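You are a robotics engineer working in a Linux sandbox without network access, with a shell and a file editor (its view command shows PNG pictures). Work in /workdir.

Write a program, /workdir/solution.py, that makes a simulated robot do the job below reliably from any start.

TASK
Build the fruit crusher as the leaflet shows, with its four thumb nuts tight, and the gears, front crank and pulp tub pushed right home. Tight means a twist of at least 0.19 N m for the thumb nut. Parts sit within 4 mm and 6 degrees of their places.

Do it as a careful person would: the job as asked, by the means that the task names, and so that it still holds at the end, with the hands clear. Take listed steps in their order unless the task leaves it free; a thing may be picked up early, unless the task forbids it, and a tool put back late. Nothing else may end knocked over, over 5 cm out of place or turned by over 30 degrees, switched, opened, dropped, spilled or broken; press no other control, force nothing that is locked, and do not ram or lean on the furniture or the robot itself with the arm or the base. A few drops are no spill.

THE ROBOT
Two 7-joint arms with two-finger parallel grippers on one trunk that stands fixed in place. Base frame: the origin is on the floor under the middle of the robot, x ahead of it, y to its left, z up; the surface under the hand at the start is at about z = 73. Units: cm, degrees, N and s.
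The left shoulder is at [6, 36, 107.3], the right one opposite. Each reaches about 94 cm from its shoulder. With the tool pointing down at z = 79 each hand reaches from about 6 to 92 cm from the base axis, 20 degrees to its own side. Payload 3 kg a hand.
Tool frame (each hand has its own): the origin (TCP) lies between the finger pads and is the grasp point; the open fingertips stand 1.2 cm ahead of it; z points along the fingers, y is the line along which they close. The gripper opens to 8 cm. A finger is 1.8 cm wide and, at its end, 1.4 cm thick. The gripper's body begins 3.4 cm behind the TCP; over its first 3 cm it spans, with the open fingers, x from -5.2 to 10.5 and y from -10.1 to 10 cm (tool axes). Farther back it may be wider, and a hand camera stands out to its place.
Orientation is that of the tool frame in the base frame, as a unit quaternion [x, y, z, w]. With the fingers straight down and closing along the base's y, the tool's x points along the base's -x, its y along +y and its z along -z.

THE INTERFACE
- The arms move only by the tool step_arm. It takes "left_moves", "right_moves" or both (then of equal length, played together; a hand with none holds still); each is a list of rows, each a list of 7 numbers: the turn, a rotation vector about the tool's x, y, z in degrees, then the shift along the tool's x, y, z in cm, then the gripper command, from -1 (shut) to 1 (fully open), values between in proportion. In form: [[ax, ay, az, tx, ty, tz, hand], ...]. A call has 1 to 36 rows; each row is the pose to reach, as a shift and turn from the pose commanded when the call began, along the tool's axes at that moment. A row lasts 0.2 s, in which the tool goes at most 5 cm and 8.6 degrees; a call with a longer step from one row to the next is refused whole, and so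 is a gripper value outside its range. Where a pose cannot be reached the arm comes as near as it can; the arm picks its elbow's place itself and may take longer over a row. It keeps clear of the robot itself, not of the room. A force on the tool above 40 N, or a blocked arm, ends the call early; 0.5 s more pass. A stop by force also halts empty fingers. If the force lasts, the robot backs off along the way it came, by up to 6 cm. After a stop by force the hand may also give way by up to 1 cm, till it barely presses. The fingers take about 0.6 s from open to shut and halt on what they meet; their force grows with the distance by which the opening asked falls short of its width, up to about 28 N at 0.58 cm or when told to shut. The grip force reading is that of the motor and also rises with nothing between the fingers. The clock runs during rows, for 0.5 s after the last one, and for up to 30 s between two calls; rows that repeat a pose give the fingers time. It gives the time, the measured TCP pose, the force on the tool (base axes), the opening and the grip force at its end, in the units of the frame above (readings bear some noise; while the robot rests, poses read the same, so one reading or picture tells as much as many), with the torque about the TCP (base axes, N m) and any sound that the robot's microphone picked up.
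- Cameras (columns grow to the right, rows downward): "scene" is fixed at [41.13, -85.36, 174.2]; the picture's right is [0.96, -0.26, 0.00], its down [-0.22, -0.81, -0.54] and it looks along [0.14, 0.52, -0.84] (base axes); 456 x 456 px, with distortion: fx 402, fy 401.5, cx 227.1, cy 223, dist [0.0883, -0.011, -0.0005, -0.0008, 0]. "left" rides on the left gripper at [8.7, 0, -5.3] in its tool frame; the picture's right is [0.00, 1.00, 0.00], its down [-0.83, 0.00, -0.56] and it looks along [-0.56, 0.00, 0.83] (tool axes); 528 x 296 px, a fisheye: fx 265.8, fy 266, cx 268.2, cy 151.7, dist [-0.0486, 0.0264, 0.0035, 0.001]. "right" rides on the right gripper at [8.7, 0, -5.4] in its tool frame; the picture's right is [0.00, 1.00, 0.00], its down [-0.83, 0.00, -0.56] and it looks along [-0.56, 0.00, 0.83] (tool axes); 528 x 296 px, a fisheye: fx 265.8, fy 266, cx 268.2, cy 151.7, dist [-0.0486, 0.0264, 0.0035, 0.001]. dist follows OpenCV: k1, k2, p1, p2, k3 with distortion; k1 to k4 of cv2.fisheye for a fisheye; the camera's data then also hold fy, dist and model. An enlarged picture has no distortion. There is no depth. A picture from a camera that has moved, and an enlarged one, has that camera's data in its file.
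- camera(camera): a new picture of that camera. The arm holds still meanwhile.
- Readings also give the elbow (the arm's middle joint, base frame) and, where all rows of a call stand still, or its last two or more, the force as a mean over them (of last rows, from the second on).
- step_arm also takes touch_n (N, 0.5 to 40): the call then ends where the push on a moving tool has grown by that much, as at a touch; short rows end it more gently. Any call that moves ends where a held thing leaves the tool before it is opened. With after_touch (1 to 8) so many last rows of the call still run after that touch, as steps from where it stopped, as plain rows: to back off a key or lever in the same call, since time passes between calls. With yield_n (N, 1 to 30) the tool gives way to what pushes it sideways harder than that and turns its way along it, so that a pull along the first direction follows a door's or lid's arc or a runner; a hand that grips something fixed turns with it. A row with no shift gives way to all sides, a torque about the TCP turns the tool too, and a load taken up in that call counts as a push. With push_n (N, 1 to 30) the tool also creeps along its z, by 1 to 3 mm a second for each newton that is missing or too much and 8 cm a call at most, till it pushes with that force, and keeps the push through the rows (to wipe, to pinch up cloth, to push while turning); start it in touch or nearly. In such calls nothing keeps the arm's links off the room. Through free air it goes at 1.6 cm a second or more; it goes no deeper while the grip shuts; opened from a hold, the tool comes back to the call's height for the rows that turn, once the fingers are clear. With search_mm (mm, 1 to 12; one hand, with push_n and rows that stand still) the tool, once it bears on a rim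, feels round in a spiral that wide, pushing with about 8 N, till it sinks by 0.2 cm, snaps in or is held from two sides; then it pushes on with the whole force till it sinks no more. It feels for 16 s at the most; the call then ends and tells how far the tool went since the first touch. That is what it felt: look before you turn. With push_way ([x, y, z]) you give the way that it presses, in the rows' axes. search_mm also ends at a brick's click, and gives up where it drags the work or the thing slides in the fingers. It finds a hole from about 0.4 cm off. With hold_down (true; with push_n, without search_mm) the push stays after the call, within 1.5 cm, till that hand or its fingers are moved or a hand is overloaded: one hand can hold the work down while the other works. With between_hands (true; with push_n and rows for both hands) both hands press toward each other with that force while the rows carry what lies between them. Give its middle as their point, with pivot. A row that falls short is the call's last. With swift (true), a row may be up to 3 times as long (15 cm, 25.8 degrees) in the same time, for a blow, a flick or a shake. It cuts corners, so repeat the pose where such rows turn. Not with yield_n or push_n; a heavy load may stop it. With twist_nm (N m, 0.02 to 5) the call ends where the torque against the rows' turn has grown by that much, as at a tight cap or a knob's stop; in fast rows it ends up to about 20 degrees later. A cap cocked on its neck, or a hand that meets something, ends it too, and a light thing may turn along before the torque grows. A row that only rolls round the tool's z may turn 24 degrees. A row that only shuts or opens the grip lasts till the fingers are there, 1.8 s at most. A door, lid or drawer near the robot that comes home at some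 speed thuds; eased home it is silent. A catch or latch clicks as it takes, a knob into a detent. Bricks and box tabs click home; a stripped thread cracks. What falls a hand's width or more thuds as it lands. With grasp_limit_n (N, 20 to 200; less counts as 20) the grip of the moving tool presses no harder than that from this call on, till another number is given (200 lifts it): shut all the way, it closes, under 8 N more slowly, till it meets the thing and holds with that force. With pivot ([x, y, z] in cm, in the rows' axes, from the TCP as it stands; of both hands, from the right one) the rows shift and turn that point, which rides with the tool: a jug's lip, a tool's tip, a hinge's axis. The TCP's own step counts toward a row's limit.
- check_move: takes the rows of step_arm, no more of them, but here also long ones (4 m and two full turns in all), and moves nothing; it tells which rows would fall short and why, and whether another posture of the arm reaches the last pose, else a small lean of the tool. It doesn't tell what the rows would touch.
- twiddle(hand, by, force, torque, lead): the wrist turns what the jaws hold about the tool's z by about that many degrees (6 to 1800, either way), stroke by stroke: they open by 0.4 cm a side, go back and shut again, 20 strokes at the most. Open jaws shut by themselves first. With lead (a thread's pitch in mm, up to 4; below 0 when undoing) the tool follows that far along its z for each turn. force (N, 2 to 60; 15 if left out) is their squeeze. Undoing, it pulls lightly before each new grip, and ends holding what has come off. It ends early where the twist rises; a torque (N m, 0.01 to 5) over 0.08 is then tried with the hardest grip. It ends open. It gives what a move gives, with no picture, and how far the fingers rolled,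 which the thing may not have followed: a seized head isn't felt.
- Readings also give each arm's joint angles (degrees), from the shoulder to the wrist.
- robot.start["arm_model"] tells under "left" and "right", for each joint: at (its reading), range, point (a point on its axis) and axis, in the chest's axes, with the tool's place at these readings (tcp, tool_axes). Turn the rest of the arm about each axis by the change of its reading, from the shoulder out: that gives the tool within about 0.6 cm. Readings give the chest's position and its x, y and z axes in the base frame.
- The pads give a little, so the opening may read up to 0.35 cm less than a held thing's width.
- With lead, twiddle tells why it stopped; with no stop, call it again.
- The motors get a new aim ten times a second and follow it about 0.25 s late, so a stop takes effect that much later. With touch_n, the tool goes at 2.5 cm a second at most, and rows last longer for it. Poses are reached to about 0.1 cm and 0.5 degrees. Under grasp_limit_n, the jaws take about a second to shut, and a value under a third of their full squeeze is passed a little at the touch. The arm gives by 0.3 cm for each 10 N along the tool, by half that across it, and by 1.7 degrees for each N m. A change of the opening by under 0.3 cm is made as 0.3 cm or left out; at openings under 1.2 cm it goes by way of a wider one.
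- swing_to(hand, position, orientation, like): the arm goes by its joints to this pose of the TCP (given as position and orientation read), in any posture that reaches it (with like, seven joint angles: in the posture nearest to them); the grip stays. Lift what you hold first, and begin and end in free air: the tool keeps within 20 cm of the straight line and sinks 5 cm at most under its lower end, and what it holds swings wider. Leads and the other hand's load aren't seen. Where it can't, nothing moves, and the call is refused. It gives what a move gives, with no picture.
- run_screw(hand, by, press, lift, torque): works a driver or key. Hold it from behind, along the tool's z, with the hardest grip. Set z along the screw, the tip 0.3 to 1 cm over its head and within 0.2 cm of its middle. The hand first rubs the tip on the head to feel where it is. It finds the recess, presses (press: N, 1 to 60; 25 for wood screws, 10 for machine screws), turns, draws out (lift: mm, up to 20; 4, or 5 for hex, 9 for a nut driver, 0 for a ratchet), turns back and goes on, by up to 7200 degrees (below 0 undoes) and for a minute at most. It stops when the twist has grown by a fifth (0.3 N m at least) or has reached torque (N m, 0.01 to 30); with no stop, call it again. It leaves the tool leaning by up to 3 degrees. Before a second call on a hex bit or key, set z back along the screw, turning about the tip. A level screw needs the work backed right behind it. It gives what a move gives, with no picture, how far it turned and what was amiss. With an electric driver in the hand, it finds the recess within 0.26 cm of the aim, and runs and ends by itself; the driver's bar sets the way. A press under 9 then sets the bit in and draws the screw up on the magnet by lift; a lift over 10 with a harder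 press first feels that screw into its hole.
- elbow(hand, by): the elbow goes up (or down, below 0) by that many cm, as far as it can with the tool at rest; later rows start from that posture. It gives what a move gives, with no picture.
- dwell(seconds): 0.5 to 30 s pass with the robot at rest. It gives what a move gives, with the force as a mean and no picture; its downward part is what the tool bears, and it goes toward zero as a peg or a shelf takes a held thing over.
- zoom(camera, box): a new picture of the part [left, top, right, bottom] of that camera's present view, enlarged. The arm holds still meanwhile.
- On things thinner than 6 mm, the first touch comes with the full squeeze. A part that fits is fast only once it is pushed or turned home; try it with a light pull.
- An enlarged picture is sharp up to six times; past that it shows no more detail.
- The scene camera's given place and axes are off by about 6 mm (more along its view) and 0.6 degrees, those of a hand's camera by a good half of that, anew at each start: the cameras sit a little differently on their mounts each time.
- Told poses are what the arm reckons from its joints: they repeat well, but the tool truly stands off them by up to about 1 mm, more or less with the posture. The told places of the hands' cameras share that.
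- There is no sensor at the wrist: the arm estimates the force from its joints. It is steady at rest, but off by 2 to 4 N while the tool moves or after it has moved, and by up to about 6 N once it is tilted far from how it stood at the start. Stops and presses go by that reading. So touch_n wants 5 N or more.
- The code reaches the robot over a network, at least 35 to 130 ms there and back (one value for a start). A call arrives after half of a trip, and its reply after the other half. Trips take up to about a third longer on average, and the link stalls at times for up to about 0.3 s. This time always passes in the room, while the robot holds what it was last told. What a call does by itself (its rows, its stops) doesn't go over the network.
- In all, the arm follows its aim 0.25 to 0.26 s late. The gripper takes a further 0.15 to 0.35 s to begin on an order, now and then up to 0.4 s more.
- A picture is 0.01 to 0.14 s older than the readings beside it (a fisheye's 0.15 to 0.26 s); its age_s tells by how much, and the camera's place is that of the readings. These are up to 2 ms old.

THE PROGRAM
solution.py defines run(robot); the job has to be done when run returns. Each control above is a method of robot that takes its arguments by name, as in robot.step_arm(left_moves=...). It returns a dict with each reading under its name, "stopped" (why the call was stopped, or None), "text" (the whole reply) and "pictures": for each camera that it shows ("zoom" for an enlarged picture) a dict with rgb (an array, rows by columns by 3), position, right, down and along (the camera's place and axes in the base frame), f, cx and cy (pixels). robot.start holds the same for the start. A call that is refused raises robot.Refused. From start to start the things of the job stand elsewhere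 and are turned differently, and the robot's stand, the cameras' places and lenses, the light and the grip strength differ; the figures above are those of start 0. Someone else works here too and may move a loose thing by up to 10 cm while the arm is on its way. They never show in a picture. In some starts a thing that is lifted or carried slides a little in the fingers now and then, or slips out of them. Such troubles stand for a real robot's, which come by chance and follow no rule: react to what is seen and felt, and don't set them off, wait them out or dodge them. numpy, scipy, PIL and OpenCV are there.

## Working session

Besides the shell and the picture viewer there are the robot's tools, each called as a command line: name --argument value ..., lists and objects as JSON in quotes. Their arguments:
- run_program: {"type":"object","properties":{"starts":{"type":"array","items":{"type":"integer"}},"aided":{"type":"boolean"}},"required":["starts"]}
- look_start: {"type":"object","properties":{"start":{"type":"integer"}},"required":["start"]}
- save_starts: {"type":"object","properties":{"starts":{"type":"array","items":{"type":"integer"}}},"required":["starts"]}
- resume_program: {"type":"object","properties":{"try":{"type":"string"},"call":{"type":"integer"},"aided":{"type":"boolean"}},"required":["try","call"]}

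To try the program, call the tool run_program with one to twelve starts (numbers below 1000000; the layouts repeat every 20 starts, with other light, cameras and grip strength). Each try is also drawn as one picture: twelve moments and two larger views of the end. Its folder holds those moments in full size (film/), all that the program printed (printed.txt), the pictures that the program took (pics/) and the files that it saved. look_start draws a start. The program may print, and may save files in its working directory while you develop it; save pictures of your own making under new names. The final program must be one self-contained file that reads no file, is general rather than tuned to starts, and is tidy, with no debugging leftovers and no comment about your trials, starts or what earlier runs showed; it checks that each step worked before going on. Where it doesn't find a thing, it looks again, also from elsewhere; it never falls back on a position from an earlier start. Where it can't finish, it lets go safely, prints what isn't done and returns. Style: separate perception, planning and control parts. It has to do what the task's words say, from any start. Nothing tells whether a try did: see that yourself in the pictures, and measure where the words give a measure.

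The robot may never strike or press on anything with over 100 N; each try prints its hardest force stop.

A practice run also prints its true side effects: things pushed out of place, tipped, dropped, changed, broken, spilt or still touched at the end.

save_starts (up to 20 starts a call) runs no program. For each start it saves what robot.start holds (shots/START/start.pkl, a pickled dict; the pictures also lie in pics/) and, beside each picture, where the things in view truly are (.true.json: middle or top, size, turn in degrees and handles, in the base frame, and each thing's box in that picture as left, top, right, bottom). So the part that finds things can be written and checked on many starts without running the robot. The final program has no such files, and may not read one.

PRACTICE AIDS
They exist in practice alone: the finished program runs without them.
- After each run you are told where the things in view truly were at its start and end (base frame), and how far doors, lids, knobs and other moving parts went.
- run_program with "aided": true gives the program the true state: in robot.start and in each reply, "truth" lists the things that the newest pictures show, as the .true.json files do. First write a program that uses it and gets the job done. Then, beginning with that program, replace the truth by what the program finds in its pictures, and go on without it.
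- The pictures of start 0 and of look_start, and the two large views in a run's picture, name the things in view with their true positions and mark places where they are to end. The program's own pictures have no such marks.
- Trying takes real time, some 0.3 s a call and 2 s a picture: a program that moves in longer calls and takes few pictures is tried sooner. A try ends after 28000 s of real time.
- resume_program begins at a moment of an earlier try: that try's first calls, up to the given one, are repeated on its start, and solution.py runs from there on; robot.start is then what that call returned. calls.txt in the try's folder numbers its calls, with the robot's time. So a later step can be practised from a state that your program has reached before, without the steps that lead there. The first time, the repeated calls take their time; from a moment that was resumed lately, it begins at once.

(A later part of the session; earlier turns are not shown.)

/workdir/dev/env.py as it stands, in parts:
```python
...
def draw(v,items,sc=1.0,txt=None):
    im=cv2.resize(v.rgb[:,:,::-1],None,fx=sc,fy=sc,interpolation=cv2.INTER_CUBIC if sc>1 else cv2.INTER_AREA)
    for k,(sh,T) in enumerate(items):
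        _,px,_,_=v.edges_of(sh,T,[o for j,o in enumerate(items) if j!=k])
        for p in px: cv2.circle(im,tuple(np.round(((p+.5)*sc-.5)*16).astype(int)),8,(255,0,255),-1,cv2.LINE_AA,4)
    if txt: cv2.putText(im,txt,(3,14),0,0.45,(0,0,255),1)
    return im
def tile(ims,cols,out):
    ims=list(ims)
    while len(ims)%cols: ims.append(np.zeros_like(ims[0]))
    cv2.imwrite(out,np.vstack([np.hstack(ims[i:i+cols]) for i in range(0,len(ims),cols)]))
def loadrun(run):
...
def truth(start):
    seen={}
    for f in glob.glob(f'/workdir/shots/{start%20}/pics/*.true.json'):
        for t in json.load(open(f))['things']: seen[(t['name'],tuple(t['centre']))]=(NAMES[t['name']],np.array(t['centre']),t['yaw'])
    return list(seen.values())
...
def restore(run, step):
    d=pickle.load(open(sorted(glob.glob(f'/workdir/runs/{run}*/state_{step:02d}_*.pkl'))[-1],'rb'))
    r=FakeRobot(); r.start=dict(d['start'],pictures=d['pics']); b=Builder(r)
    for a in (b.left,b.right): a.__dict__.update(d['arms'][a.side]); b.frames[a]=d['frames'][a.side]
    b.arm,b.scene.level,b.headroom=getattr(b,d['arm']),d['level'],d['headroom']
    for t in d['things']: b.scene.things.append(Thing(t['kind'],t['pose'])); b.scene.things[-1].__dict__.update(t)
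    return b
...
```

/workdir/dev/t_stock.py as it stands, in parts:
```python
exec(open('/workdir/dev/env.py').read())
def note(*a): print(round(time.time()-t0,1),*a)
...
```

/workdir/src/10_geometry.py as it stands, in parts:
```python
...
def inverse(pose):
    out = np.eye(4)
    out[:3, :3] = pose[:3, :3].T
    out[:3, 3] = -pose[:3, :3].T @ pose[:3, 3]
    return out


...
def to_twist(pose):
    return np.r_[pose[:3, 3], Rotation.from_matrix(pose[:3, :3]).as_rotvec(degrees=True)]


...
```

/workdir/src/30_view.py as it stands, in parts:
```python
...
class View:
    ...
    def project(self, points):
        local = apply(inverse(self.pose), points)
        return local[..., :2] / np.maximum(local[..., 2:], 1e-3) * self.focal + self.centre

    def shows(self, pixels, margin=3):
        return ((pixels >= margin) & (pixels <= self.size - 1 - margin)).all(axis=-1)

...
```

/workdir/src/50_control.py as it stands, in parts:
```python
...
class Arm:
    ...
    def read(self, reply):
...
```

run_program --starts '[110,111,112,113,114,115,116,117,118,119]' --aided true

```text
start 110: the program ran to its end; ended at 97 s after 71 calls; force stops 0; side effects: none; picture: runs/025_start110/film.png
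truly, at the start (base frame, cm): bearing block middle [45.8, 46.9, 74.3], turned 55.0 degrees; bearing block middle [51.2, 28.9, 74.3], turned 49.0 degrees; bearing block middle [44.4, 31.7, 74.3], turned -9.0 degrees; bearing block middle [38.2, 10.9, 74.3], turned 81.0 degrees; fluted roller middle [52.5, -34.7, 76.6], turned 8.0 degrees; gear middle [37.3, -40.6, 77.1], turned -2.0 degrees; keeper bar middle [34.4, -11.7, 73.5], turned -1.0 degrees; fluted roller middle [60.8, -33.5, 76.6], turned -172.0 degrees; gear middle [37.2, -46.0, 77.1], turned -2.0 degrees; keeper bar middle [40.5, -7.8, 73.5], turned -166.0 degrees; crank middle [40.4, -28.6, 74.1], turned -17.0 degrees; hopper middle [67.7, 35.2, 76.9], turned -120.0 degrees; pulp tub middle [53.6, 17.6, 75.5], turned -96.0 degrees; thumb nut middle [32.7, 37.1, 74.6], turned -94.0 degrees; thumb nut middle [38.4, 29.0, 74.6], turned -21.0 degrees; thumb nut middle [41.4, 23.8, 74.6], turned -146.0 degrees
truly, at the end (base frame, cm): bearing block middle [45.8, 46.9, 74.3], turned 55.0 degrees; bearing block middle [51.2, 28.9, 74.3], turned 49.0 degrees; bearing block middle [44.4, 31.7, 74.3], turned -9.0 degrees; bearing block middle [38.2, 10.9, 74.3], turned 81.0 degrees; fluted roller middle [52.5, -34.7, 76.6], turned 8.0 degrees; gear middle [37.3, -40.6, 77.1], turned -2.0 degrees; keeper bar middle [34.4, -11.7, 73.5], turned -1.0 degrees; fluted roller middle [60.8, -33.5, 76.6], turned -172.0 degrees; gear middle [37.2, -46.0, 77.1], turned -2.0 degrees; keeper bar middle [40.5, -7.8, 73.5], turned -166.0 degrees; crank middle [40.4, -28.6, 74.1], turned -17.0 degrees; hopper middle [67.7, 35.2, 76.9], turned -120.0 degrees; pulp tub middle [53.6, 17.6, 75.5], turned -96.0 degrees;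 thumb nut middle [32.7, 37.1, 74.6], turned -94.0 degrees; thumb nut middle [38.4, 29.0, 74.6], turned -21.0 degrees; thumb nut middle [41.4, 23.8, 74.6], turned -146.0 degrees

start 111: the program ran to its end; ended at 97 s after 71 calls; force stops 0; side effects: none; picture: runs/025_start111/film.png
truly, at the start (base frame, cm): bearing block middle [46.9, 18.8, 74.3], turned -132.0 degrees; bearing block middle [53.6, 41.0, 74.3], turned 71.0 degrees; bearing block middle [44.1, 40.3, 74.3], turned -112.0 degrees; bearing block middle [51.3, 31.2, 74.3], turned -122.0 degrees; fluted roller middle [59.9, -33.9, 76.6], turned -2.0 degrees; gear middle [44.2, -43.5, 77.1], turned -32.0 degrees; keeper bar middle [36.3, -10.5, 73.5], turned -2.0 degrees; fluted roller middle [68.2, -34.2, 76.6], turned 178.0 degrees; gear middle [41.4, -48.1, 77.1], turned -32.0 degrees; keeper bar middle [53.7, -20.2, 73.5], turned -88.0 degrees; crank middle [41.7, -31.3, 74.1], turned -1.0 degrees; hopper middle [62.9, 30.4, 76.9], turned 90.0 degrees; pulp tub middle [66.9, 13.7, 75.5], turned -88.0 degrees; thumb nut middle [39.7, 34.4, 74.6], turned -83.0 degrees; thumb nut middle [53.0, 15.1, 74.6], turned -126.0 degrees; thumb nut middle [38.8, 20.5, 74.6], turned 17.0 degrees
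truly, at the end (base frame, cm): bearing block middle [46.9, 18.8, 74.3], turned -132.0 degrees; bearing block middle [53.6, 41.0, 74.3], turned 71.0 degrees; bearing block middle [44.1, 40.3, 74.3], turned -112.0 degrees; bearing block middle [51.3, 31.2, 74.3], turned -122.0 degrees; fluted roller middle [59.9, -33.9, 76.6], turned -2.0 degrees; gear middle [44.2, -43.5, 77.1], turned -32.0 degrees; keeper bar middle [36.3, -10.5, 73.5], turned -2.0 degrees; fluted roller middle [68.2, -34.2, 76.6], turned 178.0 degrees; gear middle [41.4, -48.1, 77.1], turned -32.0 degrees; keeper bar middle [53.7, -20.2, 73.5], turned -88.0 degrees; crank middle [41.7, -31.3, 74.1], turned -1.0 degrees; hopper middle [62.9, 30.4, 76.9], turned 90.0 degrees; pulp tub middle [66.9, 13.7, 75.5], turned -88.0 degrees; thumb nut middle [39.7, 34.4, 74.6], turned -83.0 degrees; thumb nut middle [53.0, 15.1, 74.6], turned -126.0 degrees; thumb nut middle [38.8, 20.5, 74.6], turned 17.0 degrees

start 112: the program ran to its end; ended at 97 s after 72 calls; force stops 0; side effects: none; picture: runs/025_start112/film.png
truly, at the start (base frame, cm): bearing block middle [33.9, 26.7, 74.3], turned 3.0 degrees; bearing block middle [40.6, 38.3, 74.3], turned 12.0 degrees; bearing block middle [63.7, 2.9, 74.3], turned 171.0 degrees; bearing block middle [62.2, -9.2, 74.3], turned 88.0 degrees; fluted roller middle [42.8, -37.8, 76.6], turned 5.0 degrees; gear middle [30.0, -42.5, 77.1], turned 19.0 degrees; keeper bar middle [47.1, -21.1, 73.5], turned -93.0 degrees; fluted roller middle [51.2, -37.0, 76.6], turned -175.0 degrees; gear middle [31.7, -47.6, 77.1], turned 19.0 degrees; keeper bar middle [26.6, -3.5, 73.5], turned 7.0 degrees; crank middle [30.0, -24.8, 74.1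], turned -15.0 degrees; hopper middle [54.7, 36.3, 76.9], turned -122.0 degrees; pulp tub middle [41.7, 14.4, 75.5], turned -66.0 degrees; thumb nut middle [34.7, 38.5, 74.6], turned -106.0 degrees; thumb nut middle [27.1, 27.8, 74.6], turned -147.0 degrees; thumb nut middle [26.5, 19.5, 74.6], turned -69.0 degrees
truly, at the end (base frame, cm): bearing block middle [33.9, 26.7, 74.3], turned 3.0 degrees; bearing block middle [40.6, 38.3, 74.3], turned 12.0 degrees; bearing block middle [63.7, 2.9, 74.3], turned 171.0 degrees; bearing block middle [62.2, -9.2, 74.3], turned 88.0 degrees; fluted roller middle [42.8, -37.8, 76.6], turned 5.0 degrees; gear middle [30.0, -42.5, 77.1], turned 19.0 degrees; keeper bar middle [47.1, -21.1, 73.5], turned -93.0 degrees; fluted roller middle [51.2, -37.0, 76.6], turned -175.0 degrees; gear middle [31.7, -47.6, 77.1], turned 19.0 degrees; keeper bar middle [26.6, -3.5, 73.5], turned 7.0 degrees; crank middle [30.0, -24.8, 74.1], turned -15.0 degrees; hopper middle [54.7, 36.3, 76.9], turned -122.0 degrees; pulp tub middle [41.7, 14.4, 75.5], turned -66.0 degrees; thumb nut middle [34.7, 38.5, 74.6], turned -106.0 degrees; thumb nut middle [27.1, 27.8, 74.6], turned -147.0 degrees; thumb nut middle [26.5, 19.5, 74.6], turned -69.0 degrees

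start 113: the program ran to its end; ended at 105 s after 71 calls; force stops 0; side effects: none; picture: runs/025_start113/film.png
truly, at the start (base frame, cm): bearing block middle [49.0, 18.5, 74.3], turned -74.0 degrees; bearing block middle [50.3, 24.7, 74.3], turned -45.0 degrees; bearing block middle [36.5, -1.6, 74.3], turned -128.0 degrees; bearing block middle [43.4, -35.6, 74.3], turned 161.0 degrees; fluted roller middle [59.6, -56.5, 76.6], turned -5.0 degrees; gear middle [48.5, -58.4, 77.1], turned 15.0 degrees; keeper bar middle [51.2, -41.8, 73.5], turned -91.0 degrees; fluted roller middle [68.0, -57.2, 76.6], turned 175.0 degrees; gear middle [49.9, -63.6, 77.1], turned 15.0 degrees; keeper bar middle [41.5, -19.1, 73.5], turned -6.0 degrees; crank middle [46.2, -48.7, 74.1], turned -3.0 degrees; hopper middle [63.9, 18.6, 76.9], turned 5.0 degrees; pulp tub middle [55.7, -0.8, 75.5], turned 127.0 degrees; thumb nut middle [42.5, 18.6, 74.6], turned -119.0 degrees; thumb nut middle [39.9, 7.7, 74.6], turned 100.0 degrees; thumb nut middle [42.8, 2.5, 74.6], turned -89.0 degrees
truly, at the end (base frame, cm): bearing block middle [49.0, 18.5, 74.3], turned -74.0 degrees; bearing block middle [50.3, 24.7, 74.3], turned -45.0 degrees; bearing block middle [36.5, -1.6, 74.3], turned -128.0 degrees; bearing block middle [43.4, -35.6, 74.3], turned 161.0 degrees; fluted roller middle [59.6, -56.5, 76.6], turned -5.0 degrees; gear middle [48.5, -58.4, 77.1], turned 15.0 degrees; keeper bar middle [51.2, -41.8, 73.5], turned -91.0 degrees; fluted roller middle [68.0, -57.2, 76.6], turned 175.0 degrees; gear middle [49.9, -63.6, 77.1], turned 15.0 degrees; keeper bar middle [41.5, -19.1, 73.5], turned -6.0 degrees; crank middle [46.2, -48.7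, 74.1], turned -3.0 degrees; hopper middle [63.9, 18.6, 76.9], turned 5.0 degrees; pulp tub middle [55.7, -0.8, 75.5], turned 127.0 degrees; thumb nut middle [42.5, 18.6, 74.6], turned -119.0 degrees; thumb nut middle [39.9, 7.7, 74.6], turned 100.0 degrees; thumb nut middle [42.8, 2.5, 74.6], turned -89.0 degrees

start 114: the program ran to its end; ended at 103 s after 72 calls; force stops 0; side effects: none; picture: runs/025_start114/film.png
truly, at the start (base frame, cm): bearing block middle [43.3, 20.0, 74.3], turned 70.0 degrees; bearing block middle [47.5, 2.9, 74.3], turned 53.0 degrees; bearing block middle [42.4, 30.1, 74.3], turned 8.0 degrees; bearing block middle [49.4, 9.8, 74.3], turned -59.0 degrees; fluted roller middle [57.1, -40.2, 76.6], turned 7.0 degrees; gear middle [39.0, -48.4, 77.1], turned 7.0 degrees; keeper bar middle [35.5, -5.8, 73.5], turned -2.0 degrees; fluted roller middle [65.4, -39.2, 76.6], turned -173.0 degrees; gear middle [39.6, -53.8, 77.1], turned 7.0 degrees; keeper bar middle [40.2, -6.9, 73.5], turned 6.0 degrees; crank middle [37.9, -33.0, 74.1], turned -11.0 degrees; hopper middle [67.1, 32.2, 76.9], turned 170.0 degrees; pulp tub middle [59.1, 13.4, 75.5], turned -176.0 degrees; thumb nut middle [41.7, 35.6, 74.6], turned -84.0 degrees; thumb nut middle [43.7, 14.3, 74.6], turned -89.0 degrees; thumb nut middle [35.6, 15.9, 74.6], turned -100.0 degrees
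truly, at the end (base frame, cm): bearing block middle [43.3, 20.0, 74.3], turned 70.0 degrees; bearing block middle [47.5, 2.9, 74.3], turned 53.0 degrees; bearing block middle [42.4, 30.1, 74.3], turned 8.0 degrees; bearing block middle [49.4, 9.8, 74.3], turned -59.0 degrees; fluted roller middle [57.1, -40.2, 76.6], turned 7.0 degrees; gear middle [39.0, -48.4, 77.1], turned 7.0 degrees; keeper bar middle [35.5, -5.8, 73.5], turned -2.0 degrees; fluted roller middle [65.4, -39.2, 76.6], turned -173.0 degrees; gear middle [39.6, -53.8, 77.1], turned 7.0 degrees; keeper bar middle [40.2, -6.9, 73.5], turned 6.0 degrees; crank middle [37.9, -33.0, 74.1], turned -11.0 degrees; hopper middle [67.1, 32.2, 76.9], turned 170.0 degrees; pulp tub middle [59.1, 13.4, 75.5], turned -176.0 degrees; thumb nut middle [41.7, 35.6, 74.6], turned -84.0 degrees; thumb nut middle [43.7, 14.3, 74.6], turned -89.0 degrees; thumb nut middle [35.6, 15.9, 74.6], turned -100.0 degrees

start 115: the program ran to its end; ended at 99 s after 71 calls; force stops 0; side effects: none; picture: runs/025_start115/film.png
truly, at the start (base frame, cm): bearing block middle [53.4, 28.0, 74.3], turned -130.0 degrees; bearing block middle [48.9, 13.9, 74.3], turned -127.0 degrees; bearing block middle [48.0, -5.4, 74.3], turned 23.0 degrees; bearing block middle [40.0, 25.6, 74.3], turned 113.0 degrees; fluted roller middle [58.6, -51.8, 76.6], turned -13.0 degrees; gear middle [47.2, -55.2, 77.1], turned -20.0 degrees; keeper bar middle [39.2, -19.8, 73.5], turned 9.0 degrees; fluted roller middle [66.7, -53.7, 76.6], turned 167.0 degrees; gear middle [45.3, -60.3, 77.1], turned -20.0 degrees; keeper bar middle [57.0, -32.9, 73.5], turned -82.0 degrees; crank middle [45.0, -43.0, 74.1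], turned -3.0 degrees; hopper middle [69.8, 20.7, 76.9], turned -154.0 degrees; pulp tub middle [65.0, -0.2, 75.5], turned -63.0 degrees; thumb nut middle [52.8, 21.6, 74.6], turned -87.0 degrees; thumb nut middle [51.4, 2.2, 74.6], turned -70.0 degrees; thumb nut middle [39.7, 9.1, 74.6], turned -29.0 degrees
truly, at the end (base frame, cm): bearing block middle [53.4, 28.0, 74.3], turned -130.0 degrees; bearing block middle [48.9, 13.9, 74.3], turned -127.0 degrees; bearing block middle [48.0, -5.4, 74.3], turned 23.0 degrees; bearing block middle [40.0, 25.6, 74.3], turned 113.0 degrees; fluted roller middle [58.6, -51.8, 76.6], turned -13.0 degrees; gear middle [47.2, -55.2, 77.1], turned -20.0 degrees; keeper bar middle [39.2, -19.8, 73.5], turned 9.0 degrees; fluted roller middle [66.7, -53.7, 76.6], turned 167.0 degrees; gear middle [45.3, -60.3, 77.1], turned -20.0 degrees; keeper bar middle [57.0, -32.9, 73.5], turned -82.0 degrees; crank middle [45.0, -43.0, 74.1], turned -3.0 degrees; hopper middle [69.8, 20.7, 76.9], turned -154.0 degrees; pulp tub middle [65.0, -0.2, 75.5], turned -63.0 degrees; thumb nut middle [52.8, 21.6, 74.6], turned -87.0 degrees; thumb nut middle [51.4, 2.2, 74.6], turned -70.0 degrees; thumb nut middle [39.7, 9.1, 74.6], turned -29.0 degrees

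start 116: the program ran to its end; ended at 101 s after 71 calls; force stops 0; side effects: none; picture: runs/025_start116/film.png
truly, at the start (base frame, cm): bearing block middle [52.4, 36.2, 74.3], turned -61.0 degrees; bearing block middle [44.0, 10.6, 74.3], turned 78.0 degrees; bearing block middle [83.3, 11.5, 74.3], turned -74.0 degrees; bearing block middle [74.8, 4.6, 74.3], turned 177.0 degrees; fluted roller middle [57.4, -31.6, 76.6], turned -4.0 degrees; gear middle [41.9, -42.2, 77.1], turned 36.0 degrees; keeper bar middle [38.8, -0.3, 73.5], turned 5.0 degrees; fluted roller middle [65.8, -32.3, 76.6], turned 176.0 degrees; gear middle [45.1, -46.6, 77.1], turned 36.0 degrees; keeper bar middle [43.7, -7.4, 73.5], turned -2.0 degrees; crank middle [46.6, -25.5, 74.1], turned 15.0 degrees; hopper middle [69.8, 39.5, 76.9], turned -19.0 degrees; pulp tub middle [61.7, 18.2, 75.5], turned -89.0 degrees; thumb nut middle [37.6, 33.5, 74.6], turned 17.0 degrees; thumb nut middle [48.8, 22.2, 74.6], turned -55.0 degrees; thumb nut middle [53.1, 8.7, 74.6], turned -105.0 degrees
truly, at the end (base frame, cm): bearing block middle [52.4, 36.2, 74.3], turned -61.0 degrees; bearing block middle [44.0, 10.6, 74.3], turned 78.0 degrees; bearing block middle [83.3, 11.5, 74.3], turned -74.0 degrees; bearing block middle [74.8, 4.6, 74.3], turned 177.0 degrees; fluted roller middle [57.4, -31.6, 76.6], turned -4.0 degrees; gear middle [41.9, -42.2, 77.1], turned 36.0 degrees; keeper bar middle [38.8, -0.3, 73.5], turned 5.0 degrees; fluted roller middle [65.8, -32.3, 76.6], turned 176.0 degrees; gear middle [45.1, -46.6, 77.1], turned 36.0 degrees; keeper bar middle [43.7, -7.4, 73.5], turned -2.0 degrees; crank middle [46.6, -25.5, 74.1], turned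 15.0 degrees; hopper middle [69.8, 39.5, 76.9], turned -19.0 degrees; pulp tub middle [61.7, 18.2, 75.5], turned -89.0 degrees; thumb nut middle [37.6, 33.5, 74.6], turned 17.0 degrees; thumb nut middle [48.8, 22.2, 74.6], turned -55.0 degrees; thumb nut middle [53.1, 8.7, 74.6], turned -105.0 degrees

start 117: the program ran to its end; ended at 87 s after 67 calls; force stops 0; side effects: none; picture: runs/025_start117/film.png
truly, at the start (base frame, cm): bearing block middle [65.4, 14.9, 74.3], turned 103.0 degrees; bearing block middle [76.0, 13.7, 74.3], turned -37.0 degrees; bearing block middle [61.7, -14.3, 74.3], turned -71.0 degrees; bearing block middle [69.5, 26.8, 74.3], turned -63.0 degrees; fluted roller middle [76.4, -47.6, 76.6], turned 13.0 degrees; gear middle [62.4, -52.0, 77.1], turned -7.0 degrees; keeper bar middle [79.8, -29.5, 73.5], turned -90.0 degrees; fluted roller middle [84.6, -45.8, 76.6], turned -168.0 degrees; gear middle [61.7, -57.3, 77.1], turned -7.0 degrees; keeper bar middle [55.5, -12.0, 73.5], turned 10.0 degrees; crank middle [62.4, -38.3, 74.1], turned -37.0 degrees; hopper middle [90.2, 21.7, 76.9], turned -61.0 degrees; pulp tub middle [71.0, 3.2, 75.5], turned -103.0 degrees; thumb nut middle [59.7, 22.6, 74.6], turned -92.0 degrees; thumb nut middle [55.2, 17.2, 74.6], turned -89.0 degrees; thumb nut middle [68.3, 21.1, 74.6], turned -120.0 degrees
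truly, at the end (base frame, cm): bearing block middle [65.4, 14.9, 74.3], turned 103.0 degrees; bearing block middle [76.0, 13.7, 74.3], turned -37.0 degrees; bearing block middle [61.7, -14.3, 74.3], turned -71.0 degrees; bearing block middle [69.5, 26.8, 74.3], turned -63.0 degrees; fluted roller middle [76.4, -47.6, 76.6], turned 13.0 degrees; gear middle [62.4, -52.0, 77.1], turned -7.0 degrees; keeper bar middle [79.8, -29.5, 73.5], turned -90.0 degrees; fluted roller middle [84.6, -45.8, 76.6], turned -168.0 degrees; gear middle [61.7, -57.3, 77.1], turned -7.0 degrees; keeper bar middle [55.5, -12.0, 73.5], turned 10.0 degrees; crank middle [62.4, -38.3, 74.1], turned -37.0 degrees; hopper middle [90.2, 21.7, 76.9], turned -61.0 degrees; pulp tub middle [71.0, 3.2, 75.5], turned -103.0 degrees; thumb nut middle [59.7, 22.6, 74.6], turned -92.0 degrees; thumb nut middle [55.2, 17.2, 74.6], turned -89.0 degrees; thumb nut middle [68.3, 21.1, 74.6], turned -120.0 degrees

start 118: the program ran to its end; ended at 103 s after 72 calls; force stops 0; side effects: none; picture: runs/025_start118/film.png
truly, at the start (base frame, cm): bearing block middle [28.3, 25.8, 74.3], turned 114.0 degrees; bearing block middle [23.3, 20.0, 74.3], turned -57.0 degrees; bearing block middle [41.3, 20.3, 74.3], turned -174.0 degrees; bearing block middle [60.1, -13.1, 74.3], turned -67.0 degrees; fluted roller middle [45.0, -51.4, 76.6], turned -18.0 degrees; gear middle [25.7, -59.2, 77.1], turned 1.0 degrees; keeper bar middle [24.3, -22.6, 73.5], turned 5.0 degrees; fluted roller middle [52.9, -54.0, 76.6], turned 162.0 degrees; gear middle [25.8, -64.6, 77.1], turned 1.0 degrees; keeper bar middle [29.8, -26.3, 73.5], turned -1.0 degrees; crank middle [31.4, -46.4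, 74.1], turned -13.0 degrees; hopper middle [54.5, 18.8, 76.9], turned -13.0 degrees; pulp tub middle [48.9, -3.0, 75.5], turned -72.0 degrees; thumb nut middle [34.4, 13.0, 74.6], turned -64.0 degrees; thumb nut middle [25.8, 9.5, 74.6], turned -88.0 degrees; thumb nut middle [32.7, -9.2, 74.6], turned -85.0 degrees
truly, at the end (base frame, cm): bearing block middle [28.3, 25.8, 74.3], turned 114.0 degrees; bearing block middle [23.3, 20.0, 74.3], turned -57.0 degrees; bearing block middle [41.3, 20.3, 74.3], turned -174.0 degrees; bearing block middle [60.1, -13.1, 74.3], turned -67.0 degrees; fluted roller middle [45.0, -51.4, 76.6], turned -18.0 degrees; gear middle [25.7, -59.2, 77.1], turned 1.0 degrees; keeper bar middle [24.3, -22.6, 73.5], turned 5.0 degrees; fluted roller middle [52.9, -54.0, 76.6], turned 162.0 degrees; gear middle [25.8, -64.6, 77.1], turned 1.0 degrees; keeper bar middle [29.8, -26.3, 73.5], turned -1.0 degrees; crank middle [31.4, -46.4, 74.1], turned -13.0 degrees; hopper middle [54.5, 18.8, 76.9], turned -13.0 degrees; pulp tub middle [48.9, -3.0, 75.5], turned -72.0 degrees; thumb nut middle [34.4, 13.0, 74.6], turned -64.0 degrees; thumb nut middle [25.8, 9.5, 74.6], turned -88.0 degrees; thumb nut middle [32.7, -9.2, 74.6], turned -85.0 degrees

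start 119: the program ran to its end; ended at 91 s after 67 calls; force stops 0; side effects: none; picture: runs/025_start119/film.png
truly, at the start (base frame, cm): bearing block middle [46.8, 20.8, 74.3], turned 124.0 degrees; bearing block middle [62.9, 1.8, 74.3], turned 132.0 degrees; bearing block middle [53.4, -11.6, 74.3], turned 165.0 degrees; bearing block middle [65.0, 8.2, 74.3], turned -127.0 degrees; fluted roller middle [64.9, -58.7, 76.6], turned -11.0 degrees; gear middle [47.2, -58.2, 77.1], turned -10.0 degrees; keeper bar middle [43.7, -26.9, 73.5], turned -6.0 degrees; fluted roller middle [73.1, -60.3, 76.6], turned 169.0 degrees; gear middle [46.2, -63.5, 77.1], turned -10.0 degrees; keeper bar middle [48.8, -19.8, 73.5], turned 3.0 degrees; crank middle [46.4, -43.6, 74.1], turned 15.0 degrees; hopper middle [81.6, 12.2, 76.9], turned -102.0 degrees; pulp tub middle [73.1, -8.8, 75.5], turned -102.0 degrees; thumb nut middle [54.4, 12.7, 74.6], turned -78.0 degrees; thumb nut middle [47.9, 13.8, 74.6], turned -81.0 degrees; thumb nut middle [54.7, 4.4, 74.6], turned -73.0 degrees
truly, at the end (base frame, cm): bearing block middle [46.8, 20.8, 74.3], turned 124.0 degrees; bearing block middle [62.9, 1.8, 74.3], turned 132.0 degrees; bearing block middle [53.4, -11.6, 74.3], turned 165.0 degrees; bearing block middle [65.0, 8.2, 74.3], turned -127.0 degrees; fluted roller middle [64.9, -58.7, 76.6], turned -11.0 degrees; gear middle [47.2, -58.2, 77.1], turned -10.0 degrees; keeper bar middle [43.7, -26.9, 73.5], turned -6.0 degrees; fluted roller middle [73.1, -60.3, 76.6], turned 169.0 degrees; gear middle [46.2, -63.5, 77.1], turned -10.0 degrees; keeper bar middle [48.8, -19.8, 73.5], turned 3.0 degrees; crank middle [46.4, -43.6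, 74.1], turned 15.0 degrees; hopper middle [81.6, 12.2, 76.9], turned -102.0 degrees; pulp tub middle [73.1, -8.8, 75.5], turned -102.0 degrees; thumb nut middle [54.4, 12.7, 74.6], turned -78.0 degrees; thumb nut middle [47.9, 13.8, 74.6], turned -81.0 degrees; thumb nut middle [54.7, 4.4, 74.6], turned -73.0 degrees
```

```bash
cd /workdir; for r in runs/024* runs/025*; do echo $r $(grep missing $r/log.txt); done
```

```text
runs/024_start100 [71 157s] missing []
runs/024_start101 [71 166s] missing []
runs/024_start102 [73 170s] missing []
runs/024_start103 [72 162s] missing []
runs/024_start104 [71 135s] missing []
runs/024_start105 [72 170s] missing []
runs/024_start106 [71 157s] missing []
runs/024_start107 [72 156s] missing []
runs/024_start108 [73 153s] missing []
runs/024_start109 [70 165s] missing []
runs/025_start110 [71 167s] missing []
runs/025_start111 [71 167s] missing []
runs/025_start112 [72 165s] missing []
runs/025_start113 [71 168s] missing ['block']
runs/025_start114 [72 164s] missing []
runs/025_start115 [71 154s] missing ['block']
runs/025_start116 [71 170s] missing []
runs/025_start117 [67 158s] missing []
runs/025_start118 [72 173s] missing ['block']
runs/025_start119 [67 165s] missing []
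```

```bash
cd /workdir && cat >> dev/env.py <<'E'
def srun(k): return f'{24+k//10:03d}_start{100+k}'
E
cat > /tmp/t.py <<'E'
exec(open('/workdir/dev/env.py').read())
ims=[]
for k in range(20):
    b=restore(srun(k),1); worst=0; miss=[]
    for kind,c,yaw in truth(k):
        d=min([np.linalg.norm((t.middle-c)[:2]) for t in b.scene.things if t.kind==kind]+[99])
        if d>1: miss.append((kind,c,round(d,1)))
        else: worst=max(worst,d)
    lf=[t for t in b.scene.things if t.kind=='leaflet'][0]
    print(k,len(truth(k)),round(worst,2),miss, to_twist(inverse(b.scene.frame)@lf.pose)[[0,1,5]].round())
    for kind,c,_ in miss:
        for v in loadrun(srun(k)):
            p=v.project(c)
            if v.shows(p,10) and v.focal<700 and v.opening>7:
                x,y=p.astype(int); im=cv2.copyMakeBorder(v.rgb[:,:,::-1],50,50,50,50,0)[y:y+100,x:x+100]
                im=cv2.resize(im,None,fx=2,fy=2); cv2.putText(im,f'{k} c{v.call} {x},{y}',(2,12),0,.45,(0,0,255),1); ims.append(im)
tile(ims,6,'/workdir/view/a.png')
E
python3 /tmp/t.py; grep "sightings block" runs/025_start11[358]/log.txt
```

```text
0 16 0.17 [] [ 21. -30.  15.]
1 16 0.23 [] [ 20. -26.  12.]
2 16 0.4 [] [ 18. -22.  -1.]
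3 16 0.26 [] [ 19. -32.  -6.]
4 16 0.29 [('roller', array([ 58.3, -49.8,  76.6]), np.float64(3.2)), ('roller', array([ 66.6, -48.4,  76.6]), np.float64(3.2))] [ 23. -29.   5.]
5 16 0.21 [] [ 18. -29.  -4.]
6 16 0.24 [('bar', array([ 42.1, -19. ,  73.5]), np.float64(6.0))] [ 23. -28.  -1.]
7 16 0.14 [] [ 24. -30.  -1.]
8 16 0.32 [] [ 22. -20.  -4.]
9 16 0.64 [('bar', array([31.3,  1.7, 73.5]), np.float64(28.1))] [ 21. -26.   5.]
10 16 0.33 [('bar', array([ 34.4, -11.7,  73.5]), np.float64(7.2))] [ 19. -31.   2.]
11 16 0.34 [] [ 22. -27.  -5.]
12 16 0.22 [] [ 17. -30.  -9.]
13 16 0.32 [('block', array([36.5, -1.6, 74.3]), np.float64(23.4))] [ 22. -34.   1.]
14 16 0.28 [] [ 22. -29.   2.]
15 16 0.25 [('block', array([40. , 25.6, 74.3]), np.float64(13.6))] [ 17. -36.  -6.]
16 16 0.34 [] [ 20. -27.   4.]
17 16 0.41 [] [ 21. -33. -11.]
18 16 0.38 [('block', array([23.3, 20. , 74.3]), np.float64(7.7))] [ 20. -25.   5.]
19 16 0.32 [] [ 23. -34.   8.]
runs/025_start113/log.txt:[71 159s] sightings block [([50.1, 24.5], 0.63), ([48.8, 18.3], 0.61), ([43.5, -35.3], 0.58)]
runs/025_start115/log.txt:[71 150s] sightings block [([53.4, 28.0], 0.61), ([47.9, -5.5], 0.57), ([48.9, 13.8], 0.59)]
runs/025_start118/log.txt:[72 157s] sightings block [([60.1, -13.2], 0.62), ([41.3, 20.3], 0.62), ([28.3, 25.8], 0.51)]
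```

View /workdir/view/a.png

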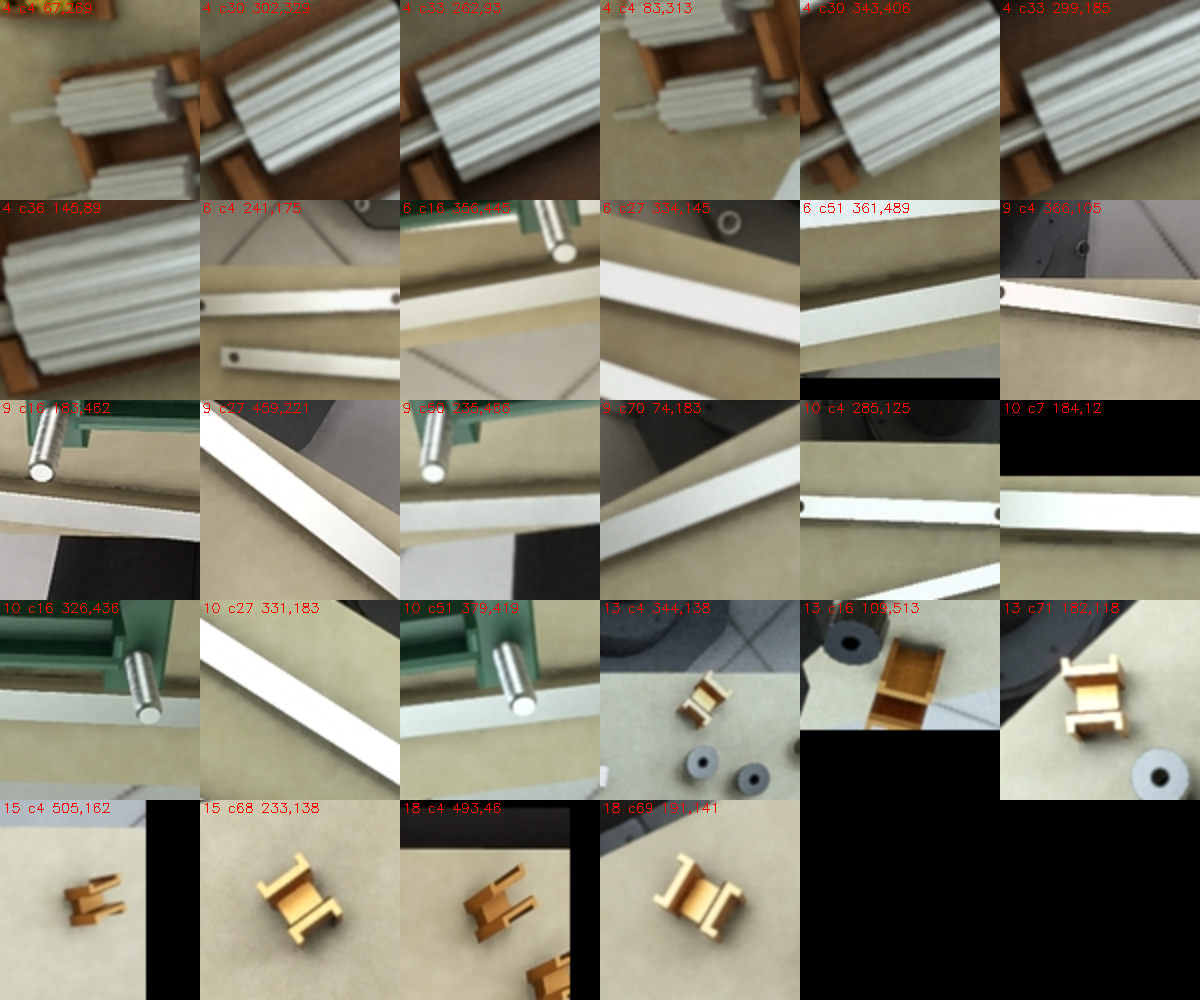

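```bash
cd /workdir && grep -h "sightings bar" runs/024*/log.txt runs/025*/log.txt | cut -c1-200;  grep -h "sightings nut" runs/024*/log.txt runs/025*/log.txt | sed -E 's/\[[-0-9., ]+\], //g' | cut -c1-200 | tr '\n' ' '; for k in leaflet "roller rack" "gear rack" hopper tub crank; do echo; echo $k; grep -h "sightings $k" runs/024*/log.txt runs/025*/log.txt | sed -E "s/.*$k //; s/\[[-0-9., ]+\], //g; s/[()]//g" | tr '\n' ' '; done
```

```text
[71 125s] sightings bar [([42.0, -20.7], 0.91), ([35.3, 8.7], 0.57), ([62.5, -31.0], 0.32)]
[71 147s] sightings bar [([45.3, -29.0], 0.78), ([37.9, -44.1], 0.59)]
[73 139s] sightings bar [([29.9, -9.9], 0.75), ([24.7, -8.9], 0.69), ([17.4, -39.0], 0.42), ([15.7, -39.4], 0.39), ([57.4, 38.9], 0.36)]
[72 135s] sightings bar [([44.2, -23.8], 0.83), ([39.9, -4.4], 0.61), ([107.9, 11.6], 0.44), ([107.9, -13.9], 0.34), ([106.0, 11.6], 0.29)]
[71 107s] sightings bar [([41.2, -12.2], 0.59), ([50.2, -30.5], 0.68)]
[72 151s] sightings bar [([50.5, -30.6], 0.89), ([34.3, -16.2], 0.62)]
[71 126s] sightings bar [([47.4, -16.3], 0.94), ([112.8, -75.5], 0.82), ([42.2, -18.9], 0.6), ([112.8, 5.0], 0.36)]
[72 145s] sightings bar [([54.3, -26.4], 0.8), ([27.6, -11.3], 0.89), ([97.9, 9.2], 0.62), ([23.2, 7.3], 0.38)]
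[73 142s] sightings bar [([39.8, -5.0], 0.79), ([35.5, -2.6], 0.74), ([102.8, 18.8], 0.51), ([37.9, -5.0], 0.45), ([19.6, -61.8], 0.4)]
[70 147s] sightings bar [([50.8, -18.6], 0.91), ([31.5, 2.0], 0.61), ([103.0, 18.9], 0.61)]
[71 139s] sightings bar [([40.6, -7.9], 0.79), ([102.8, 19.2], 0.81), ([34.5, -11.9], 0.75), ([42.3, -7.8], 0.41), ([19.3, -62.8], 0.51), ([57.0, -16.0], 0.27)]
[71 141s] sightings bar [([53.9, -20.0], 0.72), ([107.9, 0.5], 0.45), ([36.5, -10.2], 0.59), ([71.1, 26.5], 0.13)]
[72 140s] sightings bar [([26.6, -3.5], 0.82), ([47.0, -21.3], 0.79), ([17.0, -21.9], 0.45), ([17.1, -2.5], 0.44), ([17.1, -38.7], 0.47), ([67.3, -61.7], 0.32)]
[71 153s] sightings bar [([41.4, -18.8], 0.73), ([51.2, -41.6], 0.69)]
[72 133s] sightings bar [([40.2, -6.9], 0.9), ([35.4, -5.8], 0.84), ([102.9, 12.0], 0.6), ([38.4, -6.9], 0.44), ([41.9, -7.3], 0.31), ([28.3, 20.8], 0.36)]
[71 145s] sightings bar [([56.8, -32.9], 0.8), ([39.0, -19.8], 0.87), ([56.8, -31.2], 0.34), ([107.5, -1.7], 0.36)]
[71 154s] sightings bar [([44.0, -7.5], 0.83), ([38.9, -0.3], 0.72), ([42.2, -7.9], 0.4), ([107.8, 4.2], 0.27), ([107.7, 18.6], 0.36)]
[67 149s] sightings bar [([79.8, -29.5], 0.77), ([55.5, -11.9], 0.74), ([55.4, -12.1], 0.86), ([48.2, -58.0], 0.38), ([120.6, -20.1], 0.32)]
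[72 145s] sightings bar [([30.0, -26.4], 0.85), ([24.3, -22.7], 0.81), ([57.0, -25.3], 0.25), ([59.4, -5.0], 0.27)]
[67 141s] sightings bar [([48.7, -19.5], 0.81), ([43.6, -26.7], 0.65), ([48.7, -19.8], 0.75), ([47.0, -19.3], 0.34)]
[71 157s] sightings nut [(0.89), (0.77), (0.8), (0.79), (0.61)] [71 166s] sightings nut [(0.91), (0.95), (0.86), (0.83), (0.86), (0.16)] [73 170s] sightings nut [(0.88), (0.85), (0.85), (0.85)] [72 162s] sightings nut [(0.91), (0.58), (0.88), (0.82)] [71 135s] sightings nut [(0.94), (0.91), (0.91), (0.91), (0.92)] [72 170s] sightings nut [(0.81), (0.75), (0.71), (0.67), (0.44)] [71 157s] sightings nut [(0.92), (0.86), (0.85), (0.84), (0.33)] [72 156s] sightings nut [(0.91), (0.9), (0.84), (0.81)] [73 153s] sightings nut [(0.91), (0.91), (0.89), (0.87)] [70 165s] sightings nut [(0.85), (0.87), (0.85), (0.73)] [71 167s] sightings nut [(0.89), (0.85), (0.89), (0.82), (0.32), (0.33)] [71 167s] sightings nut [(0.94), (0.91), (0.9), (0.84)] [72 165s] sightings nut [(0.77), (0.82), (0.81), (0.81), (0.19)] [71 168s] sightings nut [(0.85), (0.8), (0.77), (0.72), (0.21)] [72 164s] sightings nut [(0.88), (0.92), (0.92), (0.88), (0.24)] [71 154s] sightings nut [(0.79), (0.86), (0.81), (0.78), (0.23), (0.2)] [71 170s] sightings nut [(0.92), (0.84), (0.81), (0.86), (0.22)] [67 158s] sightings nut [(0.93), (0.92), (0.85), (0.79), (0.22)] [72 173s] sightings nut [(0.87), (0.84), (0.86), (0.84)] [67 165s] sightings nut [(0.83), (0.85), (0.79), (0.79)] 
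leaflet
[0.92] [0.89] [0.86] [0.87] [0.87] [0.94] [0.9] [0.89] [0.89] [0.93] [0.9] [0.86] [0.88, 0.15] [0.91, 0.22] [0.87] [0.88] [0.83] [0.88, 0.21] [0.93] [0.92, 0.19] 
roller rack
[0.67] [0.61] [0.65] [0.65] [0.5] [0.67] [0.61] [0.68] [0.63] [0.64] [0.62] [0.54] [0.57] [0.63, 0.62] [0.57] [0.61] [0.58] [0.7] [0.62] [0.65] 
gear rack
[0.64] [0.56] [0.58] [0.69] [0.61] [0.67] [0.61] [0.63] [0.62] [0.67] [0.71] [0.55] [0.69] [0.66] [0.63] [0.66] [0.63] [0.67] [0.65] [0.68] 
hopper
[0.8] [0.74] [0.85] [0.77] [0.69, 0.23] [0.7] [0.87, 0.23] [0.84] [0.79] [0.69] [0.76] [0.86, 0.28] [0.66] [0.78] [0.83] [0.79, 0.25] [0.85] [0.82, 0.33] [0.74] [0.84, 0.26] 
tub
[0.77] [0.82] [0.73] [0.76] [0.83] [0.77] [0.82] [0.84] [0.79] [0.83] [0.82] [0.82] [0.84, 0.84, 0.31] [0.72] [0.87] [0.75] [0.82] [0.85] [0.79] [0.78] 
crank
[0.73] [0.67, 0.2] [0.09, 0.7] [0.72] [0.69] [0.71, 0.27] [0.71, 0.28] [0.73] [0.69] [0.75] [0.78] [0.7] [0.75, 0.19] [0.71] [0.73] [0.71] [0.69, 0.23] [0.8] [0.76] [0.73] 
```

```bash
cd /workdir && cat dev/t_stock.py | head -30; cat > /tmp/t.py <<'E'
exec(open('/workdir/dev/env.py').read())
V=loadrun(srun(10)); print([(v.call,v.side[0],round(v.focal)) for v in V])
S=[v for v in V if 450<v.focal<500 and v.opening>7]
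tile([draw(v,[],0.6,str(v.call)) for v in S],5,'/workdir/view/a.png')
E
python3 /tmp/t.py
```

```text
exec(open('/workdir/dev/env.py').read())
def note(*a): print(round(time.time()-t0,1),*a)
for run in sys.argv[1:]:
    V,fr=survey_views(run); V=[v for v in V if 400<v.focal<505]; print(len(V))
    sc=Scene(); sc.things.append(Thing('frame',fr)); t0=time.time(); print(sc.take_stock(V))
    T=truth(int(run.split('start')[1]))
    print([(t.kind,round(float(min([np.linalg.norm(c-t.middle) for k,c,y in T if k==t.kind])),2)) for t in sc.things if t.kind in NAMES.values()])
[(4, 'r', 264), (7, 'r', 496), (10, 'r', 558), (13, 'r', 560), (16, 'r', 558), (19, 'r', 429), (22, 'r', 722), (27, 'r', 471), (30, 'r', 471), (33, 'r', 470), (36, 'r', 472), (39, 'r', 472), (43, 'l', 554), (47, 'l', 559), (51, 'l', 558), (54, 'l', 442), (57, 'l', 745), (62, 'l', 470), (65, 'l', 471), (68, 'l', 471), (71, 'l', 472)]
```

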